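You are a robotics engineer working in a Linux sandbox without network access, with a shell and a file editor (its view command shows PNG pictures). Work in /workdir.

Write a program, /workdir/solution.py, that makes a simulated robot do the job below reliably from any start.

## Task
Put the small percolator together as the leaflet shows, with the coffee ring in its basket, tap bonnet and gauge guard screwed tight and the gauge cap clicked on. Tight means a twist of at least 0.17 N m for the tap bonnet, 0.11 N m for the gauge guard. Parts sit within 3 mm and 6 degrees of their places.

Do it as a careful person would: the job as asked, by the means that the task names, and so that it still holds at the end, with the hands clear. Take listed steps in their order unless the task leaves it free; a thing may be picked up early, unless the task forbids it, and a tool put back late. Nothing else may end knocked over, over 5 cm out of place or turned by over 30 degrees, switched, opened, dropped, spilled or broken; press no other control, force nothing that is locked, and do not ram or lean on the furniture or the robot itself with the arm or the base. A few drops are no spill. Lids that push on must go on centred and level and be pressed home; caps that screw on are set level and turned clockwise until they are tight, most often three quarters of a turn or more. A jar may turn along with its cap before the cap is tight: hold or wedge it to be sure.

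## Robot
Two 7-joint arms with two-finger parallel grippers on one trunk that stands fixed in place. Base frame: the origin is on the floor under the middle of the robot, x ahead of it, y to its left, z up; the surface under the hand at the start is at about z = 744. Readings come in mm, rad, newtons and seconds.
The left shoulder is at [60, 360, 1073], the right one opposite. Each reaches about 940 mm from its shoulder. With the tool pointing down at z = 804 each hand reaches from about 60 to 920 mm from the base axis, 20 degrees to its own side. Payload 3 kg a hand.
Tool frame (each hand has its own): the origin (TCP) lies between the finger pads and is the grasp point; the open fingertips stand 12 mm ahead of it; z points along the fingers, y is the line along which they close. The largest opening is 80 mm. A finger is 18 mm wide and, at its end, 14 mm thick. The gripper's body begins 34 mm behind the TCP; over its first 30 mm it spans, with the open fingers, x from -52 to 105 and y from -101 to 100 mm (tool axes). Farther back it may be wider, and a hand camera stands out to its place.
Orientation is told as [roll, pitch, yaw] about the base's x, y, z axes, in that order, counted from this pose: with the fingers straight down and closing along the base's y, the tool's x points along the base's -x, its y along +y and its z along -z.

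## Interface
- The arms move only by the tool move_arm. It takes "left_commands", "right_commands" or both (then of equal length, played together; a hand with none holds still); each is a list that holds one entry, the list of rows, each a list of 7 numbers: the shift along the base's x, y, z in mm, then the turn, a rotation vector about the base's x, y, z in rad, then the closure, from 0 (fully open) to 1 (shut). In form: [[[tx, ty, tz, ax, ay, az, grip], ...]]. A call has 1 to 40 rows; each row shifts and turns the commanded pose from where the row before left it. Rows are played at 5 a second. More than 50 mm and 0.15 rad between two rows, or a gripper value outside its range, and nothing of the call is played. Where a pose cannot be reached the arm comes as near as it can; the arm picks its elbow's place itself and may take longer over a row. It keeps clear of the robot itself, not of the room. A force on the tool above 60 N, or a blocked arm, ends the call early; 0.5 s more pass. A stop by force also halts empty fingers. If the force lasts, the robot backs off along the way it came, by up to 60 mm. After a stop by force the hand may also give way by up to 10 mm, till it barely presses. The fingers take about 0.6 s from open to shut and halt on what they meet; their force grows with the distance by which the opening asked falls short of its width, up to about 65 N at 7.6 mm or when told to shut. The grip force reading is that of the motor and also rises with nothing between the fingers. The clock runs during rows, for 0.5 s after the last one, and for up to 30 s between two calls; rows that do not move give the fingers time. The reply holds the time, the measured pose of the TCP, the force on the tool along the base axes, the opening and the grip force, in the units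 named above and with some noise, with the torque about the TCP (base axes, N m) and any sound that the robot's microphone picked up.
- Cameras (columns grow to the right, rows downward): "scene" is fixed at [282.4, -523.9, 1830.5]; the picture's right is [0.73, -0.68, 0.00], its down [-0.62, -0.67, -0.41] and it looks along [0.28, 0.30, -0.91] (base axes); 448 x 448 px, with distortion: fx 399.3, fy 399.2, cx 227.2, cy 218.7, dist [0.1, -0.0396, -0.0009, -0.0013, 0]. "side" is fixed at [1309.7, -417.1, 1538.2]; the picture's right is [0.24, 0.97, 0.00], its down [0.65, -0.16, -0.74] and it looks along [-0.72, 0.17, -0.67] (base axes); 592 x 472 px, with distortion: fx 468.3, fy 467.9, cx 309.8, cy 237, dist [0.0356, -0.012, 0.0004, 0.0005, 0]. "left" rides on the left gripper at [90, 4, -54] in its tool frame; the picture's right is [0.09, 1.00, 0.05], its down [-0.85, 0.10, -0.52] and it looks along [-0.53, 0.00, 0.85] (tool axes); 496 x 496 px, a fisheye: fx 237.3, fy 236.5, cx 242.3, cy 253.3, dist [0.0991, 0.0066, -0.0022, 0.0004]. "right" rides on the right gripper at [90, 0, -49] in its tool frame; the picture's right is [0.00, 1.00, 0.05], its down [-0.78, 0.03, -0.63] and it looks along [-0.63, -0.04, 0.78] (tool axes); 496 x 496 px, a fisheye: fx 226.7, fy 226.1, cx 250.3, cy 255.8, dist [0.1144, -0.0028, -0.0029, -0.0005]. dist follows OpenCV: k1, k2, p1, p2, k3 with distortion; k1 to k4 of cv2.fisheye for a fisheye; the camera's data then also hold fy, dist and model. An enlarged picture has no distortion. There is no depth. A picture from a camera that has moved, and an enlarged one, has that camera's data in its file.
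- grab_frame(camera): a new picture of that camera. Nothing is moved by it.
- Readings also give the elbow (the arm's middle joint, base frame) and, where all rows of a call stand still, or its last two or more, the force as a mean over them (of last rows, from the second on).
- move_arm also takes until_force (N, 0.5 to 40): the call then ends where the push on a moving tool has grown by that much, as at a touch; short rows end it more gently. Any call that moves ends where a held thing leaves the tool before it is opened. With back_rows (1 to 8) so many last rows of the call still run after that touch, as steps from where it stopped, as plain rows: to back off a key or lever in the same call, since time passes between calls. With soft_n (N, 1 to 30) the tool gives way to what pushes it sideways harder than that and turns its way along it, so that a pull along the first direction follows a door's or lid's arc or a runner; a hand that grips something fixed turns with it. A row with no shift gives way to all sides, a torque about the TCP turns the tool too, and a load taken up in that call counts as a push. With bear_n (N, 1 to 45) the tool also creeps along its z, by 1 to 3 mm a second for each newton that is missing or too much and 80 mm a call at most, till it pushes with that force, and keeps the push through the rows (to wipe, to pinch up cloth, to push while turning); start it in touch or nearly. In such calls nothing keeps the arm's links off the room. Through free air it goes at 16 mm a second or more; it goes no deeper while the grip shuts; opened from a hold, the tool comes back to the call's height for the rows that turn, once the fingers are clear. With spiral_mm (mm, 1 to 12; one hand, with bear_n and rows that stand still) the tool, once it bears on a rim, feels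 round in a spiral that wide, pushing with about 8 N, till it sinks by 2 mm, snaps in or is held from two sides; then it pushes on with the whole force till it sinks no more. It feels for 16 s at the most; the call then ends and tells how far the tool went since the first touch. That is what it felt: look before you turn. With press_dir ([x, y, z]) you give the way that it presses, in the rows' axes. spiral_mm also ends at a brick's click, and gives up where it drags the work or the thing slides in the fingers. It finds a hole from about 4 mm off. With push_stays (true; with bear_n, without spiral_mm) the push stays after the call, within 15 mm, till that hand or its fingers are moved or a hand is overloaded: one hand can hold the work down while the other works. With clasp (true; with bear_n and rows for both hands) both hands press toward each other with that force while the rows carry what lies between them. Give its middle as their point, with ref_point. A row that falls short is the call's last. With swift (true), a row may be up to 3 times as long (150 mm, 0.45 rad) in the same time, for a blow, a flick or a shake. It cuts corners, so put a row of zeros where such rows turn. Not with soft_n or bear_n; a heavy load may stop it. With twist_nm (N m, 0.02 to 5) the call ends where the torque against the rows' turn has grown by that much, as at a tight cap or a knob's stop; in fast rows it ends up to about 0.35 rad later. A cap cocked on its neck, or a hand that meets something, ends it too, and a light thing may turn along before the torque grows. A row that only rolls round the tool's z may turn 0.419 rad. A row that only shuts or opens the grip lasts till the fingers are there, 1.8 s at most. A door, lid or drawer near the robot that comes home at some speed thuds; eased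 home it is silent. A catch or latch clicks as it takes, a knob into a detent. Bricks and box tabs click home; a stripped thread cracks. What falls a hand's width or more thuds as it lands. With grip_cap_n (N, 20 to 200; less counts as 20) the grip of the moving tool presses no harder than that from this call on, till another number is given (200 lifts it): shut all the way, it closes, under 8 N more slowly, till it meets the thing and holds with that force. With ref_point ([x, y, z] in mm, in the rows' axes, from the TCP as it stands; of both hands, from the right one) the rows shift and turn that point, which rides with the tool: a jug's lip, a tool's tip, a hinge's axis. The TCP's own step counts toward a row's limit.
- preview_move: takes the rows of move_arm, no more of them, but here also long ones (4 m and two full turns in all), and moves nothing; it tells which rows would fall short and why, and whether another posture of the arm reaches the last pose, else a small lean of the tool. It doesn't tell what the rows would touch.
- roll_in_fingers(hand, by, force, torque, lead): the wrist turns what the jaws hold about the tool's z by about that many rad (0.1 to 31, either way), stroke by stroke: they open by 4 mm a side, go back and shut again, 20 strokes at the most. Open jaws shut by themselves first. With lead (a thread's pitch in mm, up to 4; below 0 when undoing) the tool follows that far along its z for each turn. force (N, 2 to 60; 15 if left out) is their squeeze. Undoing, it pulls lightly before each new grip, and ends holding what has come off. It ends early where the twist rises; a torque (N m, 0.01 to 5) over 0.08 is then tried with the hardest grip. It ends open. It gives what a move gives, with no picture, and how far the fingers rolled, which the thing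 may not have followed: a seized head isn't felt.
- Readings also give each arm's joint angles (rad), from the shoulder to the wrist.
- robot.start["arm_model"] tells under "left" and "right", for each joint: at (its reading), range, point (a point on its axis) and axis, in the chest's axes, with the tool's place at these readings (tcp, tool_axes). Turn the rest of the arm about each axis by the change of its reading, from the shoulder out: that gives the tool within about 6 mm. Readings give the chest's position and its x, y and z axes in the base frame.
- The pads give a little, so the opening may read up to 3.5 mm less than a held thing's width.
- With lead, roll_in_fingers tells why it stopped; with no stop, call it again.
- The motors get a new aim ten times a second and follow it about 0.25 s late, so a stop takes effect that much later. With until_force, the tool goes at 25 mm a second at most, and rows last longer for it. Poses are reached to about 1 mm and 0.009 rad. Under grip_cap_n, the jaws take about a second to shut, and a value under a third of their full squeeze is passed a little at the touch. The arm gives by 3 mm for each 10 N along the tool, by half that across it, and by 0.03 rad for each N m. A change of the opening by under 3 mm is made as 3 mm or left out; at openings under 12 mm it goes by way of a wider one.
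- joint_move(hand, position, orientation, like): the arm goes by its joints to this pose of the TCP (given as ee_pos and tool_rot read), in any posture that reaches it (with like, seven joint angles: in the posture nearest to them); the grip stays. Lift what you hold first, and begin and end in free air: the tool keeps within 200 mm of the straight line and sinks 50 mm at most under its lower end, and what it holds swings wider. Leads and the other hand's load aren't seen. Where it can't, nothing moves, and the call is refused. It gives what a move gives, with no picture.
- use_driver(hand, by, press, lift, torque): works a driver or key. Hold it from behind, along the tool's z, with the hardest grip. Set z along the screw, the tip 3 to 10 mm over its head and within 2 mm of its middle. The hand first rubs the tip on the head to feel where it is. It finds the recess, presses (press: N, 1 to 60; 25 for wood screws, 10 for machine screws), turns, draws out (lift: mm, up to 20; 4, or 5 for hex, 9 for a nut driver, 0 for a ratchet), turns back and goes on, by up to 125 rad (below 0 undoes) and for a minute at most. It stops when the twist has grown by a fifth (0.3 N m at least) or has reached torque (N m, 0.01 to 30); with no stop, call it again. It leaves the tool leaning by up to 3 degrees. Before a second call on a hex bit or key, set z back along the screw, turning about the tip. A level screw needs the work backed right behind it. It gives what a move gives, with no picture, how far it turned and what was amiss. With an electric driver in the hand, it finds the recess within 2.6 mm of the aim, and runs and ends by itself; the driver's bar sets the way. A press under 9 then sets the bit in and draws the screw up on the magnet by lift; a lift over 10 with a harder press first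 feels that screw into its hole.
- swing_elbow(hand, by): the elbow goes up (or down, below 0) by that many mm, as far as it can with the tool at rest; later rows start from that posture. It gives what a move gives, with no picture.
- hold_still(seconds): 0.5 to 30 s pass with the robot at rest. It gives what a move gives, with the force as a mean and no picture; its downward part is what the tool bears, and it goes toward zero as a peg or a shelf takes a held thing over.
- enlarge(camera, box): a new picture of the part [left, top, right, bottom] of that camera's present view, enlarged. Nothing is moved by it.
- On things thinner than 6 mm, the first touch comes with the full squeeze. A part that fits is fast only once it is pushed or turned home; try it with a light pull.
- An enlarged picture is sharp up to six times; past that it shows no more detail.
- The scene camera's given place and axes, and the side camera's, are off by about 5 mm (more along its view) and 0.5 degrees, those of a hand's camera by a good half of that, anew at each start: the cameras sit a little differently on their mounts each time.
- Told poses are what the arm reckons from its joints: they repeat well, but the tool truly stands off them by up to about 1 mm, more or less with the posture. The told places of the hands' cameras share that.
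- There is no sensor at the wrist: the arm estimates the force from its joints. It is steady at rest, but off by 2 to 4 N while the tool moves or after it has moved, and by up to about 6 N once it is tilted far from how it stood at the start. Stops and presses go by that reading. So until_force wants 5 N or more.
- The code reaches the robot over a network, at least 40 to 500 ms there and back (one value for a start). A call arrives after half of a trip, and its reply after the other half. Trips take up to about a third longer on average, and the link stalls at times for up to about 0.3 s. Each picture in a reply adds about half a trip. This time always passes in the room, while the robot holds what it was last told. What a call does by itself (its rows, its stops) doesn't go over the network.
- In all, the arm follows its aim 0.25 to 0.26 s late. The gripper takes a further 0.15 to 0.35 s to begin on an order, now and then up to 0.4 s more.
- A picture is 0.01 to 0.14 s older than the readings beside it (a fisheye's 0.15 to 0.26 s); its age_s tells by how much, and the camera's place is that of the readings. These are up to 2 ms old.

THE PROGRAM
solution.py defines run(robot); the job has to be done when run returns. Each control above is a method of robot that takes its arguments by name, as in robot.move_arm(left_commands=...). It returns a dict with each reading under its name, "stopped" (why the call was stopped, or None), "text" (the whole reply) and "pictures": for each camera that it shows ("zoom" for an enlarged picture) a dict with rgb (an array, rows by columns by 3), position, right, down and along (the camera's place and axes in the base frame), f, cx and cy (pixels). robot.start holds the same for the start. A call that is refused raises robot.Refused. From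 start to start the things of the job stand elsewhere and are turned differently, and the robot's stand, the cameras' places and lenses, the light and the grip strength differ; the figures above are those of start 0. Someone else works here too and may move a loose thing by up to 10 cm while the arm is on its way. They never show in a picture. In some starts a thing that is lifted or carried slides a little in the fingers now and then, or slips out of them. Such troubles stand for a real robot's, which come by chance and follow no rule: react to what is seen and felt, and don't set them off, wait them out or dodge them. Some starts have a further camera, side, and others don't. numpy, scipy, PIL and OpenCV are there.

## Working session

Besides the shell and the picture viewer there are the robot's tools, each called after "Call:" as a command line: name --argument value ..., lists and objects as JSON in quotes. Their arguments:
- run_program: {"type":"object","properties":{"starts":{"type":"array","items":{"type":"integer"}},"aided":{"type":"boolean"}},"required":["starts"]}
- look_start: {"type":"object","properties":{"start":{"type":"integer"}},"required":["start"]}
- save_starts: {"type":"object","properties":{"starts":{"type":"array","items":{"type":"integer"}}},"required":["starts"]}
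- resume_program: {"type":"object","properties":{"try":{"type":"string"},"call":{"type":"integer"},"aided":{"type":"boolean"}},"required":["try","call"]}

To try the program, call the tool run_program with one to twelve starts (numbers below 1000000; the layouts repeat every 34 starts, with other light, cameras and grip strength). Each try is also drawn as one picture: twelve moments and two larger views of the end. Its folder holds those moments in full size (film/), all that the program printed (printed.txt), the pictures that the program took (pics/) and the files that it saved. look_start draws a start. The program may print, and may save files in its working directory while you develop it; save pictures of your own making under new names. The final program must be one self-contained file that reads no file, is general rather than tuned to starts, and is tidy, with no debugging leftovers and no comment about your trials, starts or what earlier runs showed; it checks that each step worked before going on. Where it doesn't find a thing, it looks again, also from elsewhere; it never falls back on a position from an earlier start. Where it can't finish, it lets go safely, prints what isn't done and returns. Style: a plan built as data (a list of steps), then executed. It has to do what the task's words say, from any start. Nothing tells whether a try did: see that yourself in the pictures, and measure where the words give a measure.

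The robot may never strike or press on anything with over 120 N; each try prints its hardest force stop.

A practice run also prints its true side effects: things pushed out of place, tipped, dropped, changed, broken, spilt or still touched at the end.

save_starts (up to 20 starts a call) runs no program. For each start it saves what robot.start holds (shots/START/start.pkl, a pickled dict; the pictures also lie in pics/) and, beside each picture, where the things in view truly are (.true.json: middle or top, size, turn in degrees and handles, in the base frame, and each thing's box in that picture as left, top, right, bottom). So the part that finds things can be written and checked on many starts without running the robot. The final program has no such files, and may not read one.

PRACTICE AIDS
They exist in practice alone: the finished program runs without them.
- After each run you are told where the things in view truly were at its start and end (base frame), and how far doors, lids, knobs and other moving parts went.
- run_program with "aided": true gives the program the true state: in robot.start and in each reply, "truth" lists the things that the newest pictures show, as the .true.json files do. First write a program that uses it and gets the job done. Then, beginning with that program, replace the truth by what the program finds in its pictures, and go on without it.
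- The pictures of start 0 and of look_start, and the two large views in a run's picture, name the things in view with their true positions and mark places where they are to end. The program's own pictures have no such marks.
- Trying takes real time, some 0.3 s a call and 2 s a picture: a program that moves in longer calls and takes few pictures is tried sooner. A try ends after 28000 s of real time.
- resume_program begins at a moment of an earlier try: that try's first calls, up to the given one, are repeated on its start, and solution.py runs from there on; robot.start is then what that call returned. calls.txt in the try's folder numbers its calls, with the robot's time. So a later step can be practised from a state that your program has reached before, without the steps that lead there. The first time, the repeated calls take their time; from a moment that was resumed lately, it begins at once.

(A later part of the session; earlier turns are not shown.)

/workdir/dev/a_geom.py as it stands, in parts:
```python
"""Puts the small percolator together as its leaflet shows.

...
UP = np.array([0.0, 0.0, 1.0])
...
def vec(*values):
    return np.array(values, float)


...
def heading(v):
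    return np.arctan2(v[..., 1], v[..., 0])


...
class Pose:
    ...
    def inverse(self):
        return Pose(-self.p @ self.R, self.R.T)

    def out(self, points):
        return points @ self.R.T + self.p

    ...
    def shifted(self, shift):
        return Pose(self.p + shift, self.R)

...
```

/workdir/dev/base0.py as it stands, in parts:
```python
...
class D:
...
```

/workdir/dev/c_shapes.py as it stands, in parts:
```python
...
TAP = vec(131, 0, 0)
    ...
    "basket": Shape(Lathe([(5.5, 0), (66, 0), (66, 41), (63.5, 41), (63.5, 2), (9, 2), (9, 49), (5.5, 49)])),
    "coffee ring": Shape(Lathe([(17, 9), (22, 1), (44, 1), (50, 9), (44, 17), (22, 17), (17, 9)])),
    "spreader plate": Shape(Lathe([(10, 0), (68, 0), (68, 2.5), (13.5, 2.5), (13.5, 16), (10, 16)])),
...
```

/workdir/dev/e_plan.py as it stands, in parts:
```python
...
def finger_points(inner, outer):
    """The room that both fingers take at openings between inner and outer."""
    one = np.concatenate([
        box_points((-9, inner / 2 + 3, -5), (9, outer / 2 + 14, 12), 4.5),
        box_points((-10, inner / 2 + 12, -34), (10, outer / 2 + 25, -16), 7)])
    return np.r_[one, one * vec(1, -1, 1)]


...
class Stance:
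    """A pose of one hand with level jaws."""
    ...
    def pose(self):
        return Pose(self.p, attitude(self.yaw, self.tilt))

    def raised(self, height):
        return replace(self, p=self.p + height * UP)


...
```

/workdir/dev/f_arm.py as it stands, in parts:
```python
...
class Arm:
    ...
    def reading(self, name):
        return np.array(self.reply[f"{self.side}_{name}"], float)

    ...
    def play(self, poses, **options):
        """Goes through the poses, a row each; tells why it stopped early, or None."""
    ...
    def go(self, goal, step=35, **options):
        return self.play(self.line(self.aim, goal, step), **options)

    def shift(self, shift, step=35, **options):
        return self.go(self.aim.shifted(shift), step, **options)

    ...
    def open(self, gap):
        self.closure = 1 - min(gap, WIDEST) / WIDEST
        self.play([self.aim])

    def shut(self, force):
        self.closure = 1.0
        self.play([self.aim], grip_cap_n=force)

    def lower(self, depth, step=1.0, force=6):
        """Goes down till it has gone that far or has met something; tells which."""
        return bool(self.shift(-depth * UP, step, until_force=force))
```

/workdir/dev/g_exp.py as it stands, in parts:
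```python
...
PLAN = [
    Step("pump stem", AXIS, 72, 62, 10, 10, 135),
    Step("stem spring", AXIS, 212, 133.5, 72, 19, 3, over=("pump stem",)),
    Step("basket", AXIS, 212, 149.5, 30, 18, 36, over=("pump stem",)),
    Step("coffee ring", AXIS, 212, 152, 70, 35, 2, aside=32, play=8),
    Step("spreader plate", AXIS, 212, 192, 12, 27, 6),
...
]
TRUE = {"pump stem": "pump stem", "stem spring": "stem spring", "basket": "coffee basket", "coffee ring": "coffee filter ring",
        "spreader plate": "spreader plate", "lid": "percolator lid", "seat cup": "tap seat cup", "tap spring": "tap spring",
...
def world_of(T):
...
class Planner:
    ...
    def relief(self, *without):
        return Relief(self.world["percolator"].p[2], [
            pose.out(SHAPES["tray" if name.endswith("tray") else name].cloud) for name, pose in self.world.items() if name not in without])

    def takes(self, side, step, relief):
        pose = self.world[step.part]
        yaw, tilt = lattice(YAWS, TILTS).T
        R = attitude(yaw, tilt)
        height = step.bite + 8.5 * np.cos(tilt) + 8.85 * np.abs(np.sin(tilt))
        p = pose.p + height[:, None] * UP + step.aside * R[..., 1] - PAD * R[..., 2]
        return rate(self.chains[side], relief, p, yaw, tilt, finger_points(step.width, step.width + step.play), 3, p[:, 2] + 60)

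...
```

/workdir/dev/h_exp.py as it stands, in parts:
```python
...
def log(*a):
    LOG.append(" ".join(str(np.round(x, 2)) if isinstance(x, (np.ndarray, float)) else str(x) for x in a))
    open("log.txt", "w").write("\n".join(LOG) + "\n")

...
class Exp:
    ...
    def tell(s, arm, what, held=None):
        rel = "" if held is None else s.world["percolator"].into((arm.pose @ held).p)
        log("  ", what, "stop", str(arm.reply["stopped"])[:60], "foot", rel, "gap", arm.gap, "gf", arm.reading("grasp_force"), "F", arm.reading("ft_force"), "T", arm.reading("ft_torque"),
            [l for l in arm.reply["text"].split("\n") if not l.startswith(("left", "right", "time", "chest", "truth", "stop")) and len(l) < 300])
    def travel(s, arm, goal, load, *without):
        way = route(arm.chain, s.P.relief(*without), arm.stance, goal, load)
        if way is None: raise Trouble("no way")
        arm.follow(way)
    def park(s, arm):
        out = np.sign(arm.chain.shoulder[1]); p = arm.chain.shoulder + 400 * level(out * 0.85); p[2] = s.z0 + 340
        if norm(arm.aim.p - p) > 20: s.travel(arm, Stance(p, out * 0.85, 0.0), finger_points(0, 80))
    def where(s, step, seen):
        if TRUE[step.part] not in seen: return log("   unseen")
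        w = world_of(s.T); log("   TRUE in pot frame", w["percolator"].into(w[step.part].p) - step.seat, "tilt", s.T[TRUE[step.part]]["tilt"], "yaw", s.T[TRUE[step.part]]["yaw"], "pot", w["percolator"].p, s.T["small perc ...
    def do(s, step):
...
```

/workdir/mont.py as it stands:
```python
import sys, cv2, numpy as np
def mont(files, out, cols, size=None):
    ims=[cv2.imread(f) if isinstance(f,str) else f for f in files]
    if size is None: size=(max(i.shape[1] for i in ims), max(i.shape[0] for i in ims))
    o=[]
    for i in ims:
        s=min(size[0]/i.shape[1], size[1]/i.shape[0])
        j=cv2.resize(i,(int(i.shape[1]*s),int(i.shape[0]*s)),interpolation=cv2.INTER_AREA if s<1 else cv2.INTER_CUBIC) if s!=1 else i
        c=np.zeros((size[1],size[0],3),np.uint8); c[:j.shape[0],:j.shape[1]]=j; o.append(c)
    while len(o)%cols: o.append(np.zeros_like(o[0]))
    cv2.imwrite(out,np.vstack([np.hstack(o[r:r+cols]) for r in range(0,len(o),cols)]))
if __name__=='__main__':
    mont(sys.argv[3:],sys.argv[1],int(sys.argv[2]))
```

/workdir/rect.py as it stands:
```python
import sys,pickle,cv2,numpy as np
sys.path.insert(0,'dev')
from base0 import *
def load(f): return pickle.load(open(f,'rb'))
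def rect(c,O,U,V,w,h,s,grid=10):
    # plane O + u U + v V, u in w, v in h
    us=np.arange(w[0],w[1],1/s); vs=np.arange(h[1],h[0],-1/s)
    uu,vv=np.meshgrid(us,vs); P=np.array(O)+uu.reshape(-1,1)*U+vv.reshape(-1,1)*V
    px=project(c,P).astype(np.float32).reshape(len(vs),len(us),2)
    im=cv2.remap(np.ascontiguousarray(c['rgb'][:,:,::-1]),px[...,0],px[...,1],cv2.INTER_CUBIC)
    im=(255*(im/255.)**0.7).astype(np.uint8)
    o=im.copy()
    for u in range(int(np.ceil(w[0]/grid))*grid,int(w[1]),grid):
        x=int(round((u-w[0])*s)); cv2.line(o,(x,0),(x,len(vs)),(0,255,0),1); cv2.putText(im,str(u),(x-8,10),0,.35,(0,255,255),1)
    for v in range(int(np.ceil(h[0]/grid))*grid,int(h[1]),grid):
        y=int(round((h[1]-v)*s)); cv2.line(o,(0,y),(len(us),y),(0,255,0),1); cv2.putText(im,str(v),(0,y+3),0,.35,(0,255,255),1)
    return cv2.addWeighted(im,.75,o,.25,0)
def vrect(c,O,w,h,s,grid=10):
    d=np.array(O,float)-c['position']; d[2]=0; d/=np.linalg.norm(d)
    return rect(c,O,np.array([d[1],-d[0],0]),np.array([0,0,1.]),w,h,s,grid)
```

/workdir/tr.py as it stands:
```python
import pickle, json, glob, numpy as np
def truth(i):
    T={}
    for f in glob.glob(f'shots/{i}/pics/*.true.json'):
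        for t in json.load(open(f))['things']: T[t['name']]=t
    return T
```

```bash
cd /workdir && ls -l --time-style=full-iso runs/010_*/survey.pkl runs/010_*/solution.py | awk '{print $7,$5,$9}' | sort; ls -l --time-style=full-iso runs/012_start8/*_[ad].pkl | awk '{print $7,$9}' | cut -c1-8,19-; grep -n "enlarge" runs/012_start8/calls.txt | awk '{printf "%s ",$2}'
```

```text
05:10:58.736770504 4249 runs/010_start31/solution.py
05:11:03.746982785 4249 runs/010_start4/solution.py
05:11:04.509720149 4249 runs/010_start29/solution.py
05:11:10.341059932 4249 runs/010_start1/solution.py
05:11:24.515866580 14777771 runs/010_start31/survey.pkl
05:11:25.572724234 4249 runs/010_start0/solution.py
05:11:26.463866652 14777771 runs/010_start29/survey.pkl
05:11:30.447866797 14777771 runs/010_start4/survey.pkl
05:11:32.051135738 4249 runs/010_start16/solution.py
05:11:32.665001841 4249 runs/010_start14/solution.py
05:11:38.214015171 4249 runs/010_start13/solution.py
05:11:39.239867119 14777771 runs/010_start1/survey.pkl
05:11:47.381101724 4249 runs/010_start27/solution.py
05:11:51.367867562 14777771 runs/010_start0/survey.pkl
05:11:57.839867798 14777771 runs/010_start16/survey.pkl
05:11:58.179867811 14777771 runs/010_start14/survey.pkl
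05:12:01.669705982 4249 runs/010_start21/solution.py
05:12:03.215447440 4249 runs/010_start9/solution.py
05:12:03.463868004 14777771 runs/010_start13/survey.pkl
05:12:11.391122123 4249 runs/010_start12/solution.py
05:12:12.927868350 14777771 runs/010_start27/survey.pkl
05:12:22.903868714 14777771 runs/010_start21/survey.pkl
05:12:24.451868771 14777771 runs/010_start9/survey.pkl
05:12:33.171869090 14777771 runs/010_start12/survey.pkl
05:28:19 runs/012_start8/z01_pump_stem_a.pkl
05:28:40 runs/012_start8/z04_pump_stem_d.pkl
05:28:52 runs/012_start8/z05_stem_spring_a.pkl
05:29:38 runs/012_start8/z08_stem_spring_d.pkl
05:29:45 runs/012_start8/z09_basket_a.pkl
05:29:50 runs/012_start8/z10_basket_a.pkl
05:30:40 runs/012_start8/z13_basket_d.pkl
05:30:54 runs/012_start8/z14_coffee_ring_a.pkl
05:31:33 runs/012_start8/z17_coffee_ring_d.pkl
05:31:48 runs/012_start8/z18_spreader_plate_a.pkl
05:31:53 runs/012_start8/z19_spreader_plate_a.pkl
05:32:39 runs/012_start8/z22_spreader_plate_d.pkl
05:32:52 runs/012_start8/z23_lid_a.pkl
05:34:19 runs/012_start8/z26_lid_d.pkl
05:34:27 runs/012_start8/z27_seat_cup_a.pkl
05:34:32 runs/012_start8/z28_seat_cup_a.pkl
05:35:14 runs/012_start8/z31_seat_cup_d.pkl
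05:35:22 runs/012_start8/z32_tap_spring_a.pkl
05:35:27 runs/012_start8/z33_tap_spring_a.pkl
05:36:03 runs/012_start8/z36_tap_spring_d.pkl
05:36:10 runs/012_start8/z37_bonnet_a.pkl
05:36:15 runs/012_start8/z38_bonnet_a.pkl
05:42:15 runs/012_start8/z48_bonnet_d.pkl
05:42:30 runs/012_start8/z49_gauge_guard_a.pkl
05:51:08 runs/012_start8/z59_gauge_guard_d.pkl
05:51:16 runs/012_start8/z60_sight_tube_a.pkl
05:53:29 runs/012_start8/z63_sight_tube_d.pkl
05:53:35 runs/012_start8/z64_gauge_cap_a.pkl
05:55:12 runs/012_start8/z67_gauge_cap_d.pkl
9.7 19.2 24.2 27.2 41.8 52.1 61.0 64.0 71.0 74.5 84.5 99.9 103.0 117.0 126.5 130.4 133.4 148.8 152.2 161.8 168.2 171.2 186.1 196.5 201.2 214.1 222.3 226.5 237.0 242.0 245.1 251.9 254.9 265.8 276.6 279.7 286.1 289.6 300.7 305.6 404.2 411.2 421.8 426.3 549.6 556.7 565.0 592.8 596.0 602.1 611.2 617.2 629.1 
```

```bash
cd /workdir && cat > dev/x1.py <<'E'

def run(robot):
    e = Exp(robot); arm = e.arms["right"]; e.park(e.arms["left"]); step = PLAN[3]
    def ring():
        r = robot.grab_frame(camera="right"); e.T.update({t["name"]: t for t in r["truth"]}); return world_of(e.T)["coffee ring"]
    home = e.world["coffee ring"].p
    take = [t for t in e.P.takes("right", step, e.P.relief(step.part)) if t.tilt == 0][0]
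    R = take.pose.R; e.travel(arm, take.raised(60), finger_points(0, 80)); pose = e.world["coffee ring"]
    for kind, bite, wide in (("pinch", 2, 41), ("pinch", 2, 41), ("pinch", 2, 52), ("pinch", 2, 52), ("pinch", 8, 41), ("pinch", 8, 41), ("pinch", 8, 52), ("pinch", 8, 52), ("pinch", 12, 46), ("pinch", 12, 46), ("in", 6, 10), ("in", 6, 10)):
        arm.open(42 if kind == "pinch" else 0)
        g = Pose(pose.p + (12 + bite) * UP + (32 if kind == "pinch" else 0) * R[:, 1], R)
        arm.go(g.shifted(22 * UP)); stop = arm.go(g, 3, until_force=6)
        if stop: e.tell(arm, "blocked"); log(arm.pose.p - g.p); arm.shift(60 * UP); pose = ring(); continue
        arm.shut(20) if kind == "pinch" else arm.open(wide)
        gap = arm.gap; held = arm.pose.inverse() @ pose
        arm.shift(58 * UP, 20); arm.shift((home - pose.p) * vec(1, 1, 0), 10); before = ring(); t = e.T["coffee filter ring"]["tilt"]; pred = (arm.pose @ held).p
        arm.open(wide if kind == "pinch" else 0); arm.play([arm.aim]); pose = ring()
        log(kind, bite, wide, "gap", gap, "inhand", (before.p - pred) @ R, "tilt", t, "fall", (pose.p - before.p) @ R, "heard" in arm.reply["text"])
    pot = e.world["percolator"]; tap = pot.out(TAP); arm.open(18)
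    st = Stance(tap + 118 * UP, float(heading(pot.p - tap)), rad(22)); st = replace(st, p=st.p - 12 * st.pose.axis * vec(1, 1, 0) - 8 * st.pose.R[:, 0] * vec(1, 1, 0))
    e.travel(arm, st, finger_points(0, 18)); arm.lower(12); e.tell(arm, "touch", Pose(vec(0, 0, 0))); z = arm.pose.p[2]
    for k in range(8):
        arm.shift(-2 * UP, 1); e.tell(arm, "push", Pose(vec(0, 0, 0)))
        if z - arm.pose.p[2] > 4 or arm.reading("ft_force")[2] > 42: break
    ring(); log(e.T["small percolator"]); arm.shift(30 * UP, 2)
E
sh mk.sh a_geom.py b_kin.py c_shapes.py e_plan.py f_arm.py g_exp.py h_exp.py x1.py
```

```text
699 ../solution.py
```

Call:
run_program --starts '[8,1,12,4]' --aided true

```text
start 8: the program ran to its end; ended at 159 s after 130 calls; force stops 0; side effects: none; picture: runs/014_start8/film.png
truly, at the start (base frame, mm): pump stem middle [657.0, 132.0, 820.0], turned -48.0 degrees; stem spring middle [605.0, 123.0, 753.0], turned -83.0 degrees; coffee basket middle [595.0, 250.0, 770.0], turned -128.0 degrees; coffee filter ring middle [537.0, -385.0, 754.0], turned -9.0 degrees; spreader plate middle [494.0, 130.0, 753.0], turned 49.0 degrees; percolator lid middle [679.0, -453.0, 769.0], turned 106.0 degrees; tap seat cup middle [473.0, 273.0, 764.0], turned -101.0 degrees; tap spring middle [469.0, 237.0, 752.0], turned -62.0 degrees; sight tube middle [638.0, -337.0, 809.0], turned -89.0 degrees; tap bonnet middle [416.0, 258.0, 773.0], turned -4.0 degrees; gauge guard middle [705.0, -307.0, 808.0], turned -142.0 degrees; gauge cap middle [527.0, -523.0, 757.0], turned 26.0 degrees; small percolator middle [606.0, -97.0, 854.0], turned -46.0 degrees; basket tray middle [548.0, 190.0, 747.0], turned -75.0 degrees; percolator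 leaflet middle [884.0, 142.0, 874.0], turned -98.0 degrees; lid tray middle [621.0, -421.0, 753.0], turned -81.0 degrees
truly, at the end (base frame, mm): pump stem middle [657.0, 132.0, 820.0], turned -48.0 degrees; stem spring middle [605.0, 123.0, 753.0], turned -83.0 degrees; coffee basket middle [595.0, 250.0, 770.0], turned -128.0 degrees; coffee filter ring middle [539.0, -386.0, 754.0], turned -1.0 degrees; spreader plate middle [494.0, 130.0, 753.0], turned 49.0 degrees; percolator lid middle [679.0, -453.0, 769.0], turned 106.0 degrees; tap seat cup middle [473.0, 273.0, 764.0], turned -101.0 degrees; tap spring middle [469.0, 237.0, 752.0], turned -62.0 degrees; sight tube middle [638.0, -337.0, 809.0], turned -89.0 degrees; tap bonnet middle [416.0, 258.0, 773.0], turned -4.0 degrees; gauge guard middle [705.0, -306.0, 808.0], turned -142.0 degrees; gauge cap middle [527.0, -523.0, 757.0], turned 26.0 degrees; small percolator middle [606.0, -97.0, 854.0], turned -46.0 degrees; lid tray middle [621.0, -420.0, 753.0], turned -81.0 degrees; basket tray middle [548.0, 190.0, 747.0], turned -75.0 degrees

start 1: the program crashed; ended at 178 s after 119 calls; force stops 1, the hardest at 60 N; side effects: pc pack is still touched; picture: runs/014_start1/film.png
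truly, at the start (base frame, mm): pump stem middle [741.0, 71.0, 814.0], turned -160.0 degrees; stem spring middle [679.0, 72.0, 747.0], turned -55.0 degrees; coffee basket middle [755.0, 207.0, 763.0], turned -119.0 degrees; coffee filter ring middle [512.0, -327.0, 748.0], turned -25.0 degrees; spreader plate middle [606.0, 147.0, 747.0], turned 80.0 degrees; percolator lid middle [574.0, -486.0, 762.0], turned -84.0 degrees; tap seat cup middle [642.0, 242.0, 758.0], turned -108.0 degrees; tap spring middle [669.0, 344.0, 742.0], turned 4.0 degrees; sight tube middle [606.0, -336.0, 802.0], turned -15.0 degrees; tap bonnet middle [604.0, 253.0, 767.0], turned 100.0 degrees; gauge guard middle [673.0, -358.0, 801.0], turned 170.0 degrees; gauge cap middle [438.0, -393.0, 751.0], turned 28.0 degrees; small percolator middle [675.0, -131.0, 847.0], turned -54.0 degrees; lid tray middle [547.0, -421.0, 747.0], turned -108.0 degrees; basket tray middle [676.0, 177.0, 741.0], turned -105.0 degrees
truly, at the end (base frame, mm): pump stem middle [741.0, 71.0, 814.0], turned -160.0 degrees; stem spring middle [679.0, 72.0, 747.0], turned -55.0 degrees; coffee basket middle [755.0, 207.0, 763.0], turned -119.0 degrees; coffee filter ring middle [595.0, -191.0, 854.0], turned -99.0 degrees; spreader plate middle [606.0, 147.0, 747.0], turned 80.0 degrees; percolator lid middle [574.0, -486.0, 762.0], turned -84.0 degrees; tap seat cup middle [642.0, 242.0, 758.0], turned -108.0 degrees; tap spring middle [669.0, 344.0, 742.0], turned 4.0 degrees; sight tube middle [606.0, -336.0, 802.0], turned -15.0 degrees; tap bonnet middle [604.0, 253.0, 767.0], turned 100.0 degrees; gauge guard middle [672.0, -357.0, 801.0], turned 170.0 degrees; gauge cap middle [438.0, -393.0, 751.0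], turned 28.0 degrees; small percolator middle [677.0, -129.0, 848.0], turned -54.0 degrees; lid tray middle [546.0, -422.0, 747.0], turned -108.0 degrees; basket tray middle [676.0, 177.0, 741.0], turned -105.0 degrees; walkie-talkie tray middle [665.0, -425.0, 536.0], turned -103.0 degrees
Traceback (most recent call last):
  File "solution.py", line 695, in run
    e.travel(arm, st, finger_points(0, 18)); arm.lower(12); e.tell(arm, "touch", Pose(vec(0, 0, 0))); z = arm.pose.p[2]
    ~~~~~~~~^^^^^^^^^^^^^^^^^^^^^^^^^^^^^^^
  File "solution.py", line 597, in travel
    arm.follow(way)
    ~~~~~~~~~~^^^^^
  File "solution.py", line 444, in follow
    raise Trouble(f"the {self.side} arm was held up on its way ({stop})")
<run_path>.Trouble: the right arm was held up on its way (stopped in row 16 (right hand): the force on the tool passed its limit at 60 N (the readings are from after the stop); the commanded pose is now the measured one)

start 12: the program ran to its end; ended at 128 s after 105 calls; force stops 0; side effects: none; picture: runs/014_start12/film.png
truly, at the start (base frame, mm): pump stem middle [686.0, 118.0, 812.0], turned 107.0 degrees; stem spring middle [634.0, 125.0, 745.0], turned 75.0 degrees; coffee basket middle [648.0, 242.0, 761.0], turned 26.0 degrees; coffee filter ring middle [561.0, -398.0, 746.0], turned -83.0 degrees; spreader plate middle [527.0, 159.0, 745.0], turned 109.0 degrees; percolator lid middle [714.0, -453.0, 760.0], turned 81.0 degrees; tap seat cup middle [465.0, 319.0, 756.0], turned 53.0 degrees; tap spring middle [497.0, 318.0, 744.0], turned 85.0 degrees; sight tube middle [663.0, -346.0, 800.0], turned -49.0 degrees; tap bonnet middle [501.0, 260.0, 753.0], turned 26.0 degrees; gauge guard middle [706.0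, -320.0, 799.0], turned -123.0 degrees; gauge cap middle [563.0, -557.0, 749.0], turned -94.0 degrees; small percolator middle [704.0, -125.0, 845.0], turned -45.0 degrees; basket tray middle [592.0, 198.0, 739.0], turned -87.0 degrees
truly, at the end (base frame, mm): pump stem middle [686.0, 118.0, 812.0], turned 107.0 degrees; stem spring middle [634.0, 125.0, 745.0], turned 75.0 degrees; coffee basket middle [648.0, 242.0, 761.0], turned 26.0 degrees; coffee filter ring middle [562.0, -404.0, 746.0], turned -142.0 degrees; spreader plate middle [527.0, 159.0, 745.0], turned 109.0 degrees; percolator lid middle [716.0, -456.0, 760.0], turned 81.0 degrees; tap seat cup middle [465.0, 319.0, 756.0], turned 53.0 degrees; tap spring middle [497.0, 318.0, 744.0], turned 85.0 degrees; sight tube middle [663.0, -350.0, 800.0], turned -48.0 degrees; tap bonnet middle [501.0, 260.0, 753.0], turned 26.0 degrees; gauge guard middle [707.0, -324.0, 799.0], turned -122.0 degrees; gauge cap middle [566.0, -561.0, 749.0], turned -93.0 degrees; small percolator middle [705.0, -125.0, 845.0], turned -45.0 degrees; lid tray middle [659.0, -454.0, 745.0], turned -76.0 degrees; basket tray middle [592.0, 198.0, 739.0], turned -87.0 degrees; percolator leaflet middle [927.0, 114.0, 865.0], turned -78.0 degrees

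start 4: the program ran to its end; ended at 188 s after 135 calls; force stops 0; side effects: none; picture: runs/014_start4/film.png
truly, at the start (base frame, mm): pump stem middle [672.0, 83.0, 828.0], turned 34.0 degrees; stem spring middle [641.0, 52.0, 761.0], turned 168.0 degrees; coffee basket middle [676.0, 194.0, 777.0], turned -53.0 degrees; coffee filter ring middle [588.0, -414.0, 762.0], turned -168.0 degrees; spreader plate middle [558.0, 83.0, 761.0], turned 76.0 degrees; percolator lid middle [739.0, -463.0, 776.0], turned -83.0 degrees; tap seat cup middle [640.0, 304.0, 768.0], turned 22.0 degrees; tap spring middle [776.0, 118.0, 756.0], turned -148.0 degrees; sight tube middle [697.0, -326.0, 816.0], turned -166.0 degrees; tap bonnet middle [563.0, 199.0, 769.0], turned 151.0 degrees; gauge guard middle [753.0, -326.0, 815.0], turned -152.0 degrees; gauge cap middle [622.0, -518.0, 765.0], turned -149.0 degrees; small percolator middle [731.0, -143.0, 861.0], turned -32.0 degrees; basket tray middle [614.0, 137.0, 755.0], turned -91.0 degrees; lid tray middle [691.0, -453.0, 761.0], turned -71.0 degrees
truly, at the end (base frame, mm): pump stem middle [672.0, 83.0, 828.0], turned 34.0 degrees; stem spring middle [641.0, 52.0, 761.0], turned 168.0 degrees; coffee basket middle [676.0, 194.0, 777.0], turned -53.0 degrees; coffee filter ring middle [588.0, -415.0, 762.0], turned 180.0 degrees; spreader plate middle [558.0, 83.0, 761.0], turned 76.0 degrees; percolator lid middle [739.0, -463.0, 776.0], turned -83.0 degrees; tap seat cup middle [640.0, 304.0, 768.0], turned 22.0 degrees; tap spring middle [776.0, 118.0, 756.0], turned -148.0 degrees; sight tube middle [697.0, -326.0, 816.0], turned -166.0 degrees; tap bonnet middle [563.0,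 199.0, 769.0], turned 151.0 degrees; gauge guard middle [753.0, -326.0, 815.0], turned -152.0 degrees; gauge cap middle [622.0, -518.0, 765.0], turned -149.0 degrees; small percolator middle [731.0, -143.0, 861.0], turned -32.0 degrees; lid tray middle [691.0, -453.0, 761.0], turned -71.0 degrees; basket tray middle [614.0, 137.0, 755.0], turned -91.0 degrees
```

```bash
cd /workdir; cat runs/014_start*/log.txt | cut -c1-170 | sed 's/TRUE in pot frame/T/; s/stop None//; s/gap.*F \[/F [/'
```

```text
pinch 2 41 gap 35.1 inhand [ 0.53  0.05 -0.06] tilt 0 fall [-1.37  0.37 58.  ] False
pinch 2 41 gap 35.1 inhand [ 0.08 -0.76  0.3 ] tilt 0 fall [ 0.87  0.5  57.  ] False
pinch 2 52 gap 35.1 inhand [-0.37 -0.56  0.3 ] tilt 0 fall [-0.5   0.87 58.  ] False
pinch 2 52 gap 35.3 inhand [-0.63  0.53  0.07] tilt 0 fall [ 0.87  0.5  57.  ] False
pinch 8 41 gap 35.1 inhand [-0.64  1.33  0.67] tilt 0 fall [ 0.  0. 57.] False
pinch 8 41 gap 35.0 inhand [-0.83  0.65 -0.63] tilt 0 fall [-0.5   0.87 58.  ] False
pinch 8 52 gap 34.8 inhand [-0.61  0.42  0.44] tilt 0 fall [ 1.37 -0.37 57.  ] False
pinch 8 52 gap 34.0 inhand [0.19 1.27 0.2 ] tilt 0 fall [ 0.87  0.5  57.  ] False
pinch 12 46 gap 32.7 inhand [0.03 0.87 0.31] tilt 0 fall [ 0.  0. 58.] False
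pinch 12 46 gap 32.7 inhand [-0.14  0.91 -0.23] tilt 0 fall [ 0.  0. 57.] False
in 6 10 gap 4.2 inhand [0.28 0.37 0.6 ] tilt 0 fall [-1.63  4.83 57.  ] False
   blocked stop stopped in row 8 (right hand): the force on the tool changed foot  F [ 0.7 -0.2  0.4] T [0.11 0.12 0.12] []
[0.1 0.1 5.6]
   blocked stop stopped in row 7 (right hand): the force on the tool changed foot  F [0.  0.5 3.5] T [0.03 0.13 0.02] []
[ 0.1 -0.9  6.1]
   blocked stop stopped in row 7 (right hand): the force on the tool changed foot  F [1.3 0.2 0.5] T [-0.04  0.03  0.12] []
[0.2 0.  6.1]
   blocked stop stopped in row 8 (right hand): the force on the tool changed foot  F [ 1.2 -1.4  1.6] T [0.23 0.14 0.23] []
[0.1 0.3 6. ]
   blocked stop stopped in row 7 (right hand): the force on the tool changed foot  F [0.3 0.3 0.5] T [0.24 0.06 0.1 ] []
[-0.1 -0.1  5.8]
pinch 8 41 gap 35.1 inhand [-0.11  0.8   0.4 ] tilt 0 fall [ 0.  0. 57.] False
pinch 8 41 gap 35.1 inhand [-0.5   1.26  0.84] tilt 0 fall [ 0.  0. 56.] False
   blocked stop stopped in row 8 (right hand): the force on the tool changed foot  F [-0.3 -1.   2.4] T [ 0.2  -0.02  0.26] []
[0.  0.1 0.2]
pinch 8 52 gap 35.1 inhand [-0.43  0.9  -0.1 ] tilt 0 fall [ 0.  0. 57.] False
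pinch 12 46 gap 33.5 inhand [-0.5  1.4 -0.2] tilt 0 fall [ 0.  0. 58.] False
pinch 12 46 gap 33.9 inhand [-0.74  0.8   0.5 ] tilt 0 fall [ 0.  0. 57.] False
   blocked stop stopped in row 8 (right hand): the force on the tool changed foot  F [1.4 0.7 2.1] T [0.01 0.06 0.15] []
[0.5 0.6 4. ]
in 6 10 gap 5.1 inhand [ 0.1  -0.64  0.3 ] tilt 0 fall [-1. -6. 57.] False
   touch stop stopped in row 9 (right hand): the force on the tool changed foot [127.99   0.78 112.4 ] F [ 0.9 -1.4  2.4] T [ 0.2   0.22 -0.09] []
   push  foot [127.99   0.78 112.4 ] F [-0.1 -1.5  6.6] T [ 0.18  0.25 -0.08] []
   push  foot [127.99   0.78 112.4 ] F [-1.5 -1.8 10.9] T [ 0.19  0.29 -0.08] []
   push  foot [127.99   0.78 112.4 ] F [-2.9 -2.  15.1] T [ 0.19  0.33 -0.08] []
   push  foot [128.27   0.78 112.1 ] F [-4.6 -2.6 18.7] T [ 0.18  0.39 -0.1 ] []
   push  foot [129.33   0.71 111.5 ] F [-6.1 -4.3 21. ] T [0.14 0.48 0.01] []
   push  foot [130.39   0.78 110.5 ] F [-9.9 -5.9 24.6] T [0.06 0.49 0.09] []
   push  foot [131.24   0.78 109.9 ] F [-12.   -7.2  26.5] T [0.02 0.44 0.09] []
   push  foot [131.67   0.78 109.4 ] F [-17.3  -7.2  30.2] T [-0.07  0.39  0.1 ] []
{'name': 'small percolator', 'centre': [701.0, -128.0, 846.0], 'size': [224.0, 231.0, 225.0], 'yaw': -45.0, 'tilt': 2, 'foot_top_z': [729.0, 963.0]}
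pinch 2 41 gap 35.0 inhand [ 1.46  0.07 -0.6 ] tilt 0 fall [-4.12 -0.07 59.  ] False
pinch 2 41 gap 34.8 inhand [ 1.02  0.48 -0.5 ] tilt 0 fall [-0.26  0.97 58.  ] False
pinch 2 52 gap 34.6 inhand [ 1.62  0.67 -0.07] tilt 0 fall [ 0.  0. 58.] False
pinch 2 52 gap 34.4 inhand [1.19 1.35 0.4 ] tilt 0 fall [ 0.  0. 58.] False
pinch 8 41 gap 34.0 inhand [ 0.5   0.4  -0.56] tilt 0 fall [-0.26  0.97 58.  ] False
pinch 8 41 gap 34.0 inhand [ 0.7  0.5 -0.9] tilt 0 fall [ 0.  0. 58.] False
pinch 8 52 gap 33.8 inhand [ 0.93  0.77 -0.3 ] tilt 0 fall [ 0.  0. 58.] False
pinch 8 52 gap 33.8 inhand [0.6  0.47 0.2 ] tilt 0 fall [ 0.  0. 57.] False
pinch 12 46 gap 30.0 inhand [ 1.94  3.31 37.27] tilt 0 fall [0. 0. 0.] False
pinch 12 46 gap 31.0 inhand [ 0.96  1.33 -0.27] tilt 0 fall [ 0.  0. 58.] False
in 6 10 gap 3.4 inhand [0.14 0.28 0.3 ] tilt 0 fall [-0.97 -0.26 56.  ] False
in 6 10 gap 3.4 inhand [0.97 0.57 0.5 ] tilt 0 fall [-1.93 -0.52 57.  ] False
   touch stop stopped in row 11 (right hand): the force on the tool change foot [129.07  -0.36 112.4 ] F [-1.   1.2  0.2] T [-0.17  0.02  0.11] []
   push  foot [129.02  -0.27 112.4 ] F [-2.2  1.2  4.4] T [-0.16  0.06  0.11] []
   push  foot [129.02  -0.27 112.3 ] F [-3.6  1.2  8.3] T [-0.17  0.11  0.12] []
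   push  foot [129.02  -0.27 112.3 ] F [-5.   1.2 12.2] T [-0.16  0.16  0.12] []
   push  foot [129.55  -0.18 111.8 ] F [-6.7  0.  15.2] T [-0.17  0.2   0.12] []
   push  foot [130.38   0.57 110.9 ] F [-6.8 -1.8 16.9] T [-0.18  0.26  0.19] []
   push  foot [130.32   1.6  109.8 ] F [-6.7 -3.2 17.6] T [-0.22  0.37  0.26] []
   push  foot [131.33   1.88 108.4 ] F [-7.8 -4.9 20.1] T [-0.2   0.39  0.24] []
   push  foot [132.52   1.68 107.4 ] F [-9.9 -6.5 22.5] T [-0.26  0.45  0.26] []
{'name': 'small percolator', 'centre': [728.0, -148.0, 863.0], 'size': [224.0, 231.0, 225.0], 'yaw': -32.0, 'tilt': 3, 'foot_top_z': [744.0, 982.0]}
pinch 2 41 gap 35.3 inhand [ 0.2   0.47 -0.46] tilt 0 fall [ 0.  0. 58.] False
pinch 2 41 gap 35.3 inhand [-0.1   1.27  0.34] tilt 0 fall [ 0.  0. 57.] False
pinch 2 52 gap 35.3 inhand [0.2 0.4 0.5] tilt 0 fall [ 0.  0. 57.] False
pinch 2 52 gap 35.3 inhand [0.19 0.35 0.07] tilt 0 fall [ 0.  0. 58.] False
pinch 8 41 gap 35.3 inhand [-0.    0.66 -0.16] tilt 0 fall [ 0.  0. 58.] False
pinch 8 41 gap 35.3 inhand [-0.46  0.66 -0.56] tilt 0 fall [ 0.  0. 58.] False
pinch 8 52 gap 35.3 inhand [ 0.76  0.81 -0.41] tilt 0 fall [ 0.  0. 59.] False
pinch 8 52 gap 35.3 inhand [ 0.24  0.4  -0.  ] tilt 0 fall [ 0.  0. 59.] False
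pinch 12 46 gap 32.9 inhand [-0.1   0.85 -0.26] tilt 0 fall [ 0.  0. 58.] False
pinch 12 46 gap 32.9 inhand [ 0.68  1.48 -0.43] tilt 0 fall [ 0.  0. 58.] False
in 6 10 gap 4.2 inhand [-0.1  0.1 -0.4] tilt 0 fall [-1. -1. 58.] False
   blocked stop stopped in row 8 (right hand): the force on the tool changed foot  F [-0.7  0.3 -0.2] T [ 0.   -0.02 -0.02] []
[ 0.7 -0.3  5. ]
   touch stop stopped in row 9 (right hand): the force on the tool changed foot [128.65  -0.37 112.7 ] F [-1.1 -2.  -1.3] T [ 0.28 -0.17  0.1 ] []
   push  foot [128.57  -0.16 112.7 ] F [-2.  -2.6  3.6] T [ 0.3  -0.12  0.12] []
   push  foot [128.57  -0.16 112.7 ] F [-3.  -2.4  8.2] T [ 0.3  -0.06  0.11] []
   push  foot [128.86  -0.16 112.4 ] F [-4.6 -2.8 12.6] T [ 0.29 -0.03  0.13] []
   push  foot [129.85  -0.14 111.7 ] F [-7.9 -4.3 16.1] T [ 0.26 -0.01  0.09] []
   push  foot [130.27  -0.13 111.3 ] F [-11.8  -5.7  20.7] T [0.21 0.05 0.13] []
   push  foot [131.55  -0.25 110.3 ] F [-12.3  -6.5  21.9] T [0.18 0.17 0.2 ] []
   push  foot [132.32  -0.31 109.6 ] F [-15.2  -8.8  25.7] T [0.09 0.27 0.23] []
   push  foot [133.53  -0.22 108.7 ] F [-18.3  -9.5  28.9] T [-0.02  0.3   0.21] []
{'name': 'small percolator', 'centre': [602.0, -102.0, 855.0], 'size': [224.0, 231.0, 225.0], 'yaw': -46.0, 'tilt': 3, 'foot_top_z': [736.0, 973.0]}
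```

```bash
cd /workdir && python - <<'E'
from tr import truth
import numpy as np
for tr,ns in (('basket tray',('pump stem','tap seat cup')),('lid tray',('gauge guard','sight tube'))):
  for n in ns:
    o=[]
    for i in range(34):
        T=truth(i)
        if tr in T:
            a=np.radians(T[tr]['yaw']+90); d=np.array(T[n]['centre'][:2])-T[tr]['centre'][:2]; o.append('%d,%d'%(round(d[0]*np.cos(a)+d[1]*np.sin(a)),round(-d[0]*np.sin(a)+d[1]*np.cos(a))))
    print(n,*o)
E
cat > t8.py <<'E'
from rect import *
from tr import truth
from mont import mont
o=[]
for n in (13,16):
    T=truth(n); D=load(f'runs/010_start{n}/survey.pkl'); t=T['percolator leaflet']; a=np.radians(t['yaw']+90); X=np.array([np.cos(a),np.sin(a),0]); Y=np.array([-X[1],X[0],0]); O=np.r_[t['centre'][:2],t['foot_top_z'][0]]-95*X
    k=np.radians(25)
    for v in ('left_1','left_2'): o.append(rect(D[v][0],O,-Y,np.sin(k)*X+[0,0,np.cos(k)],(-240,240),(-30,330),1.9,30))
T=truth(13); D=load('runs/010_start13/survey.pkl'); t=T['basket tray']; a=np.radians(t['yaw']+90); X=np.array([np.cos(a),np.sin(a),0]); Y=np.array([-X[1],X[0],0]); O=np.r_[t['centre'][:2],t['foot_top_z'][0]+12]
o+=[rect(D[v][0],O,-Y,X,(-160,0),(-160,-40),5.7,10) for v in('left_2_01','left_1_01')]
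mont(o,'v/m.png',2)
E
python t8.py
```

```text
pump stem 89,-85 90,-86 90,-84 59,-53 52,-101 91,-84 90,-85 90,-84 90,-85 89,-86 89,-85 90,-85 91,-85 92,-84 90,-85 90,-85 118,-42 91,-85 118,-44 90,-84 117,-118 91,-86 89,-86 90,-85 89,-85 89,-84 90,-85 107,-49 90,-85 89,-85 63,-118 90,-86
tap seat cup -21,42 -50,54 -66,123 23,167 -55,165 169,50 79,174 -51,100 67,-38 -204,3 24,-27 -120,127 174,29 42,-70 -31,85 -50,101 -64,118 27,-70 167,92 -72,158 -104,178 -98,126 -55,45 -108,171 -49,101 -118,106 -73,82 -50,100 57,221 160,-49 31,-60 -105,109
gauge guard 78,81 100,99 101,100 100,100 100,99 112,124 99,100 101,99 75,93 100,101 100,100 71,94 101,100 100,100 100,99 100,101 99,100 98,101 100,101 99,101 101,100 101,99 100,100 100,99 122,112 100,100 100,100 100,101
sight tube 17,84 30,99 30,79 47,118 38,85 10,111 11,102 30,80 23,78 5,109 29,72 36,78 31,100 10,107 14,103 28,78 11,109 15,83 29,101 29,100 24,76 54,106 16,74 42,116 13,100 5,97 27,82 16,79
```

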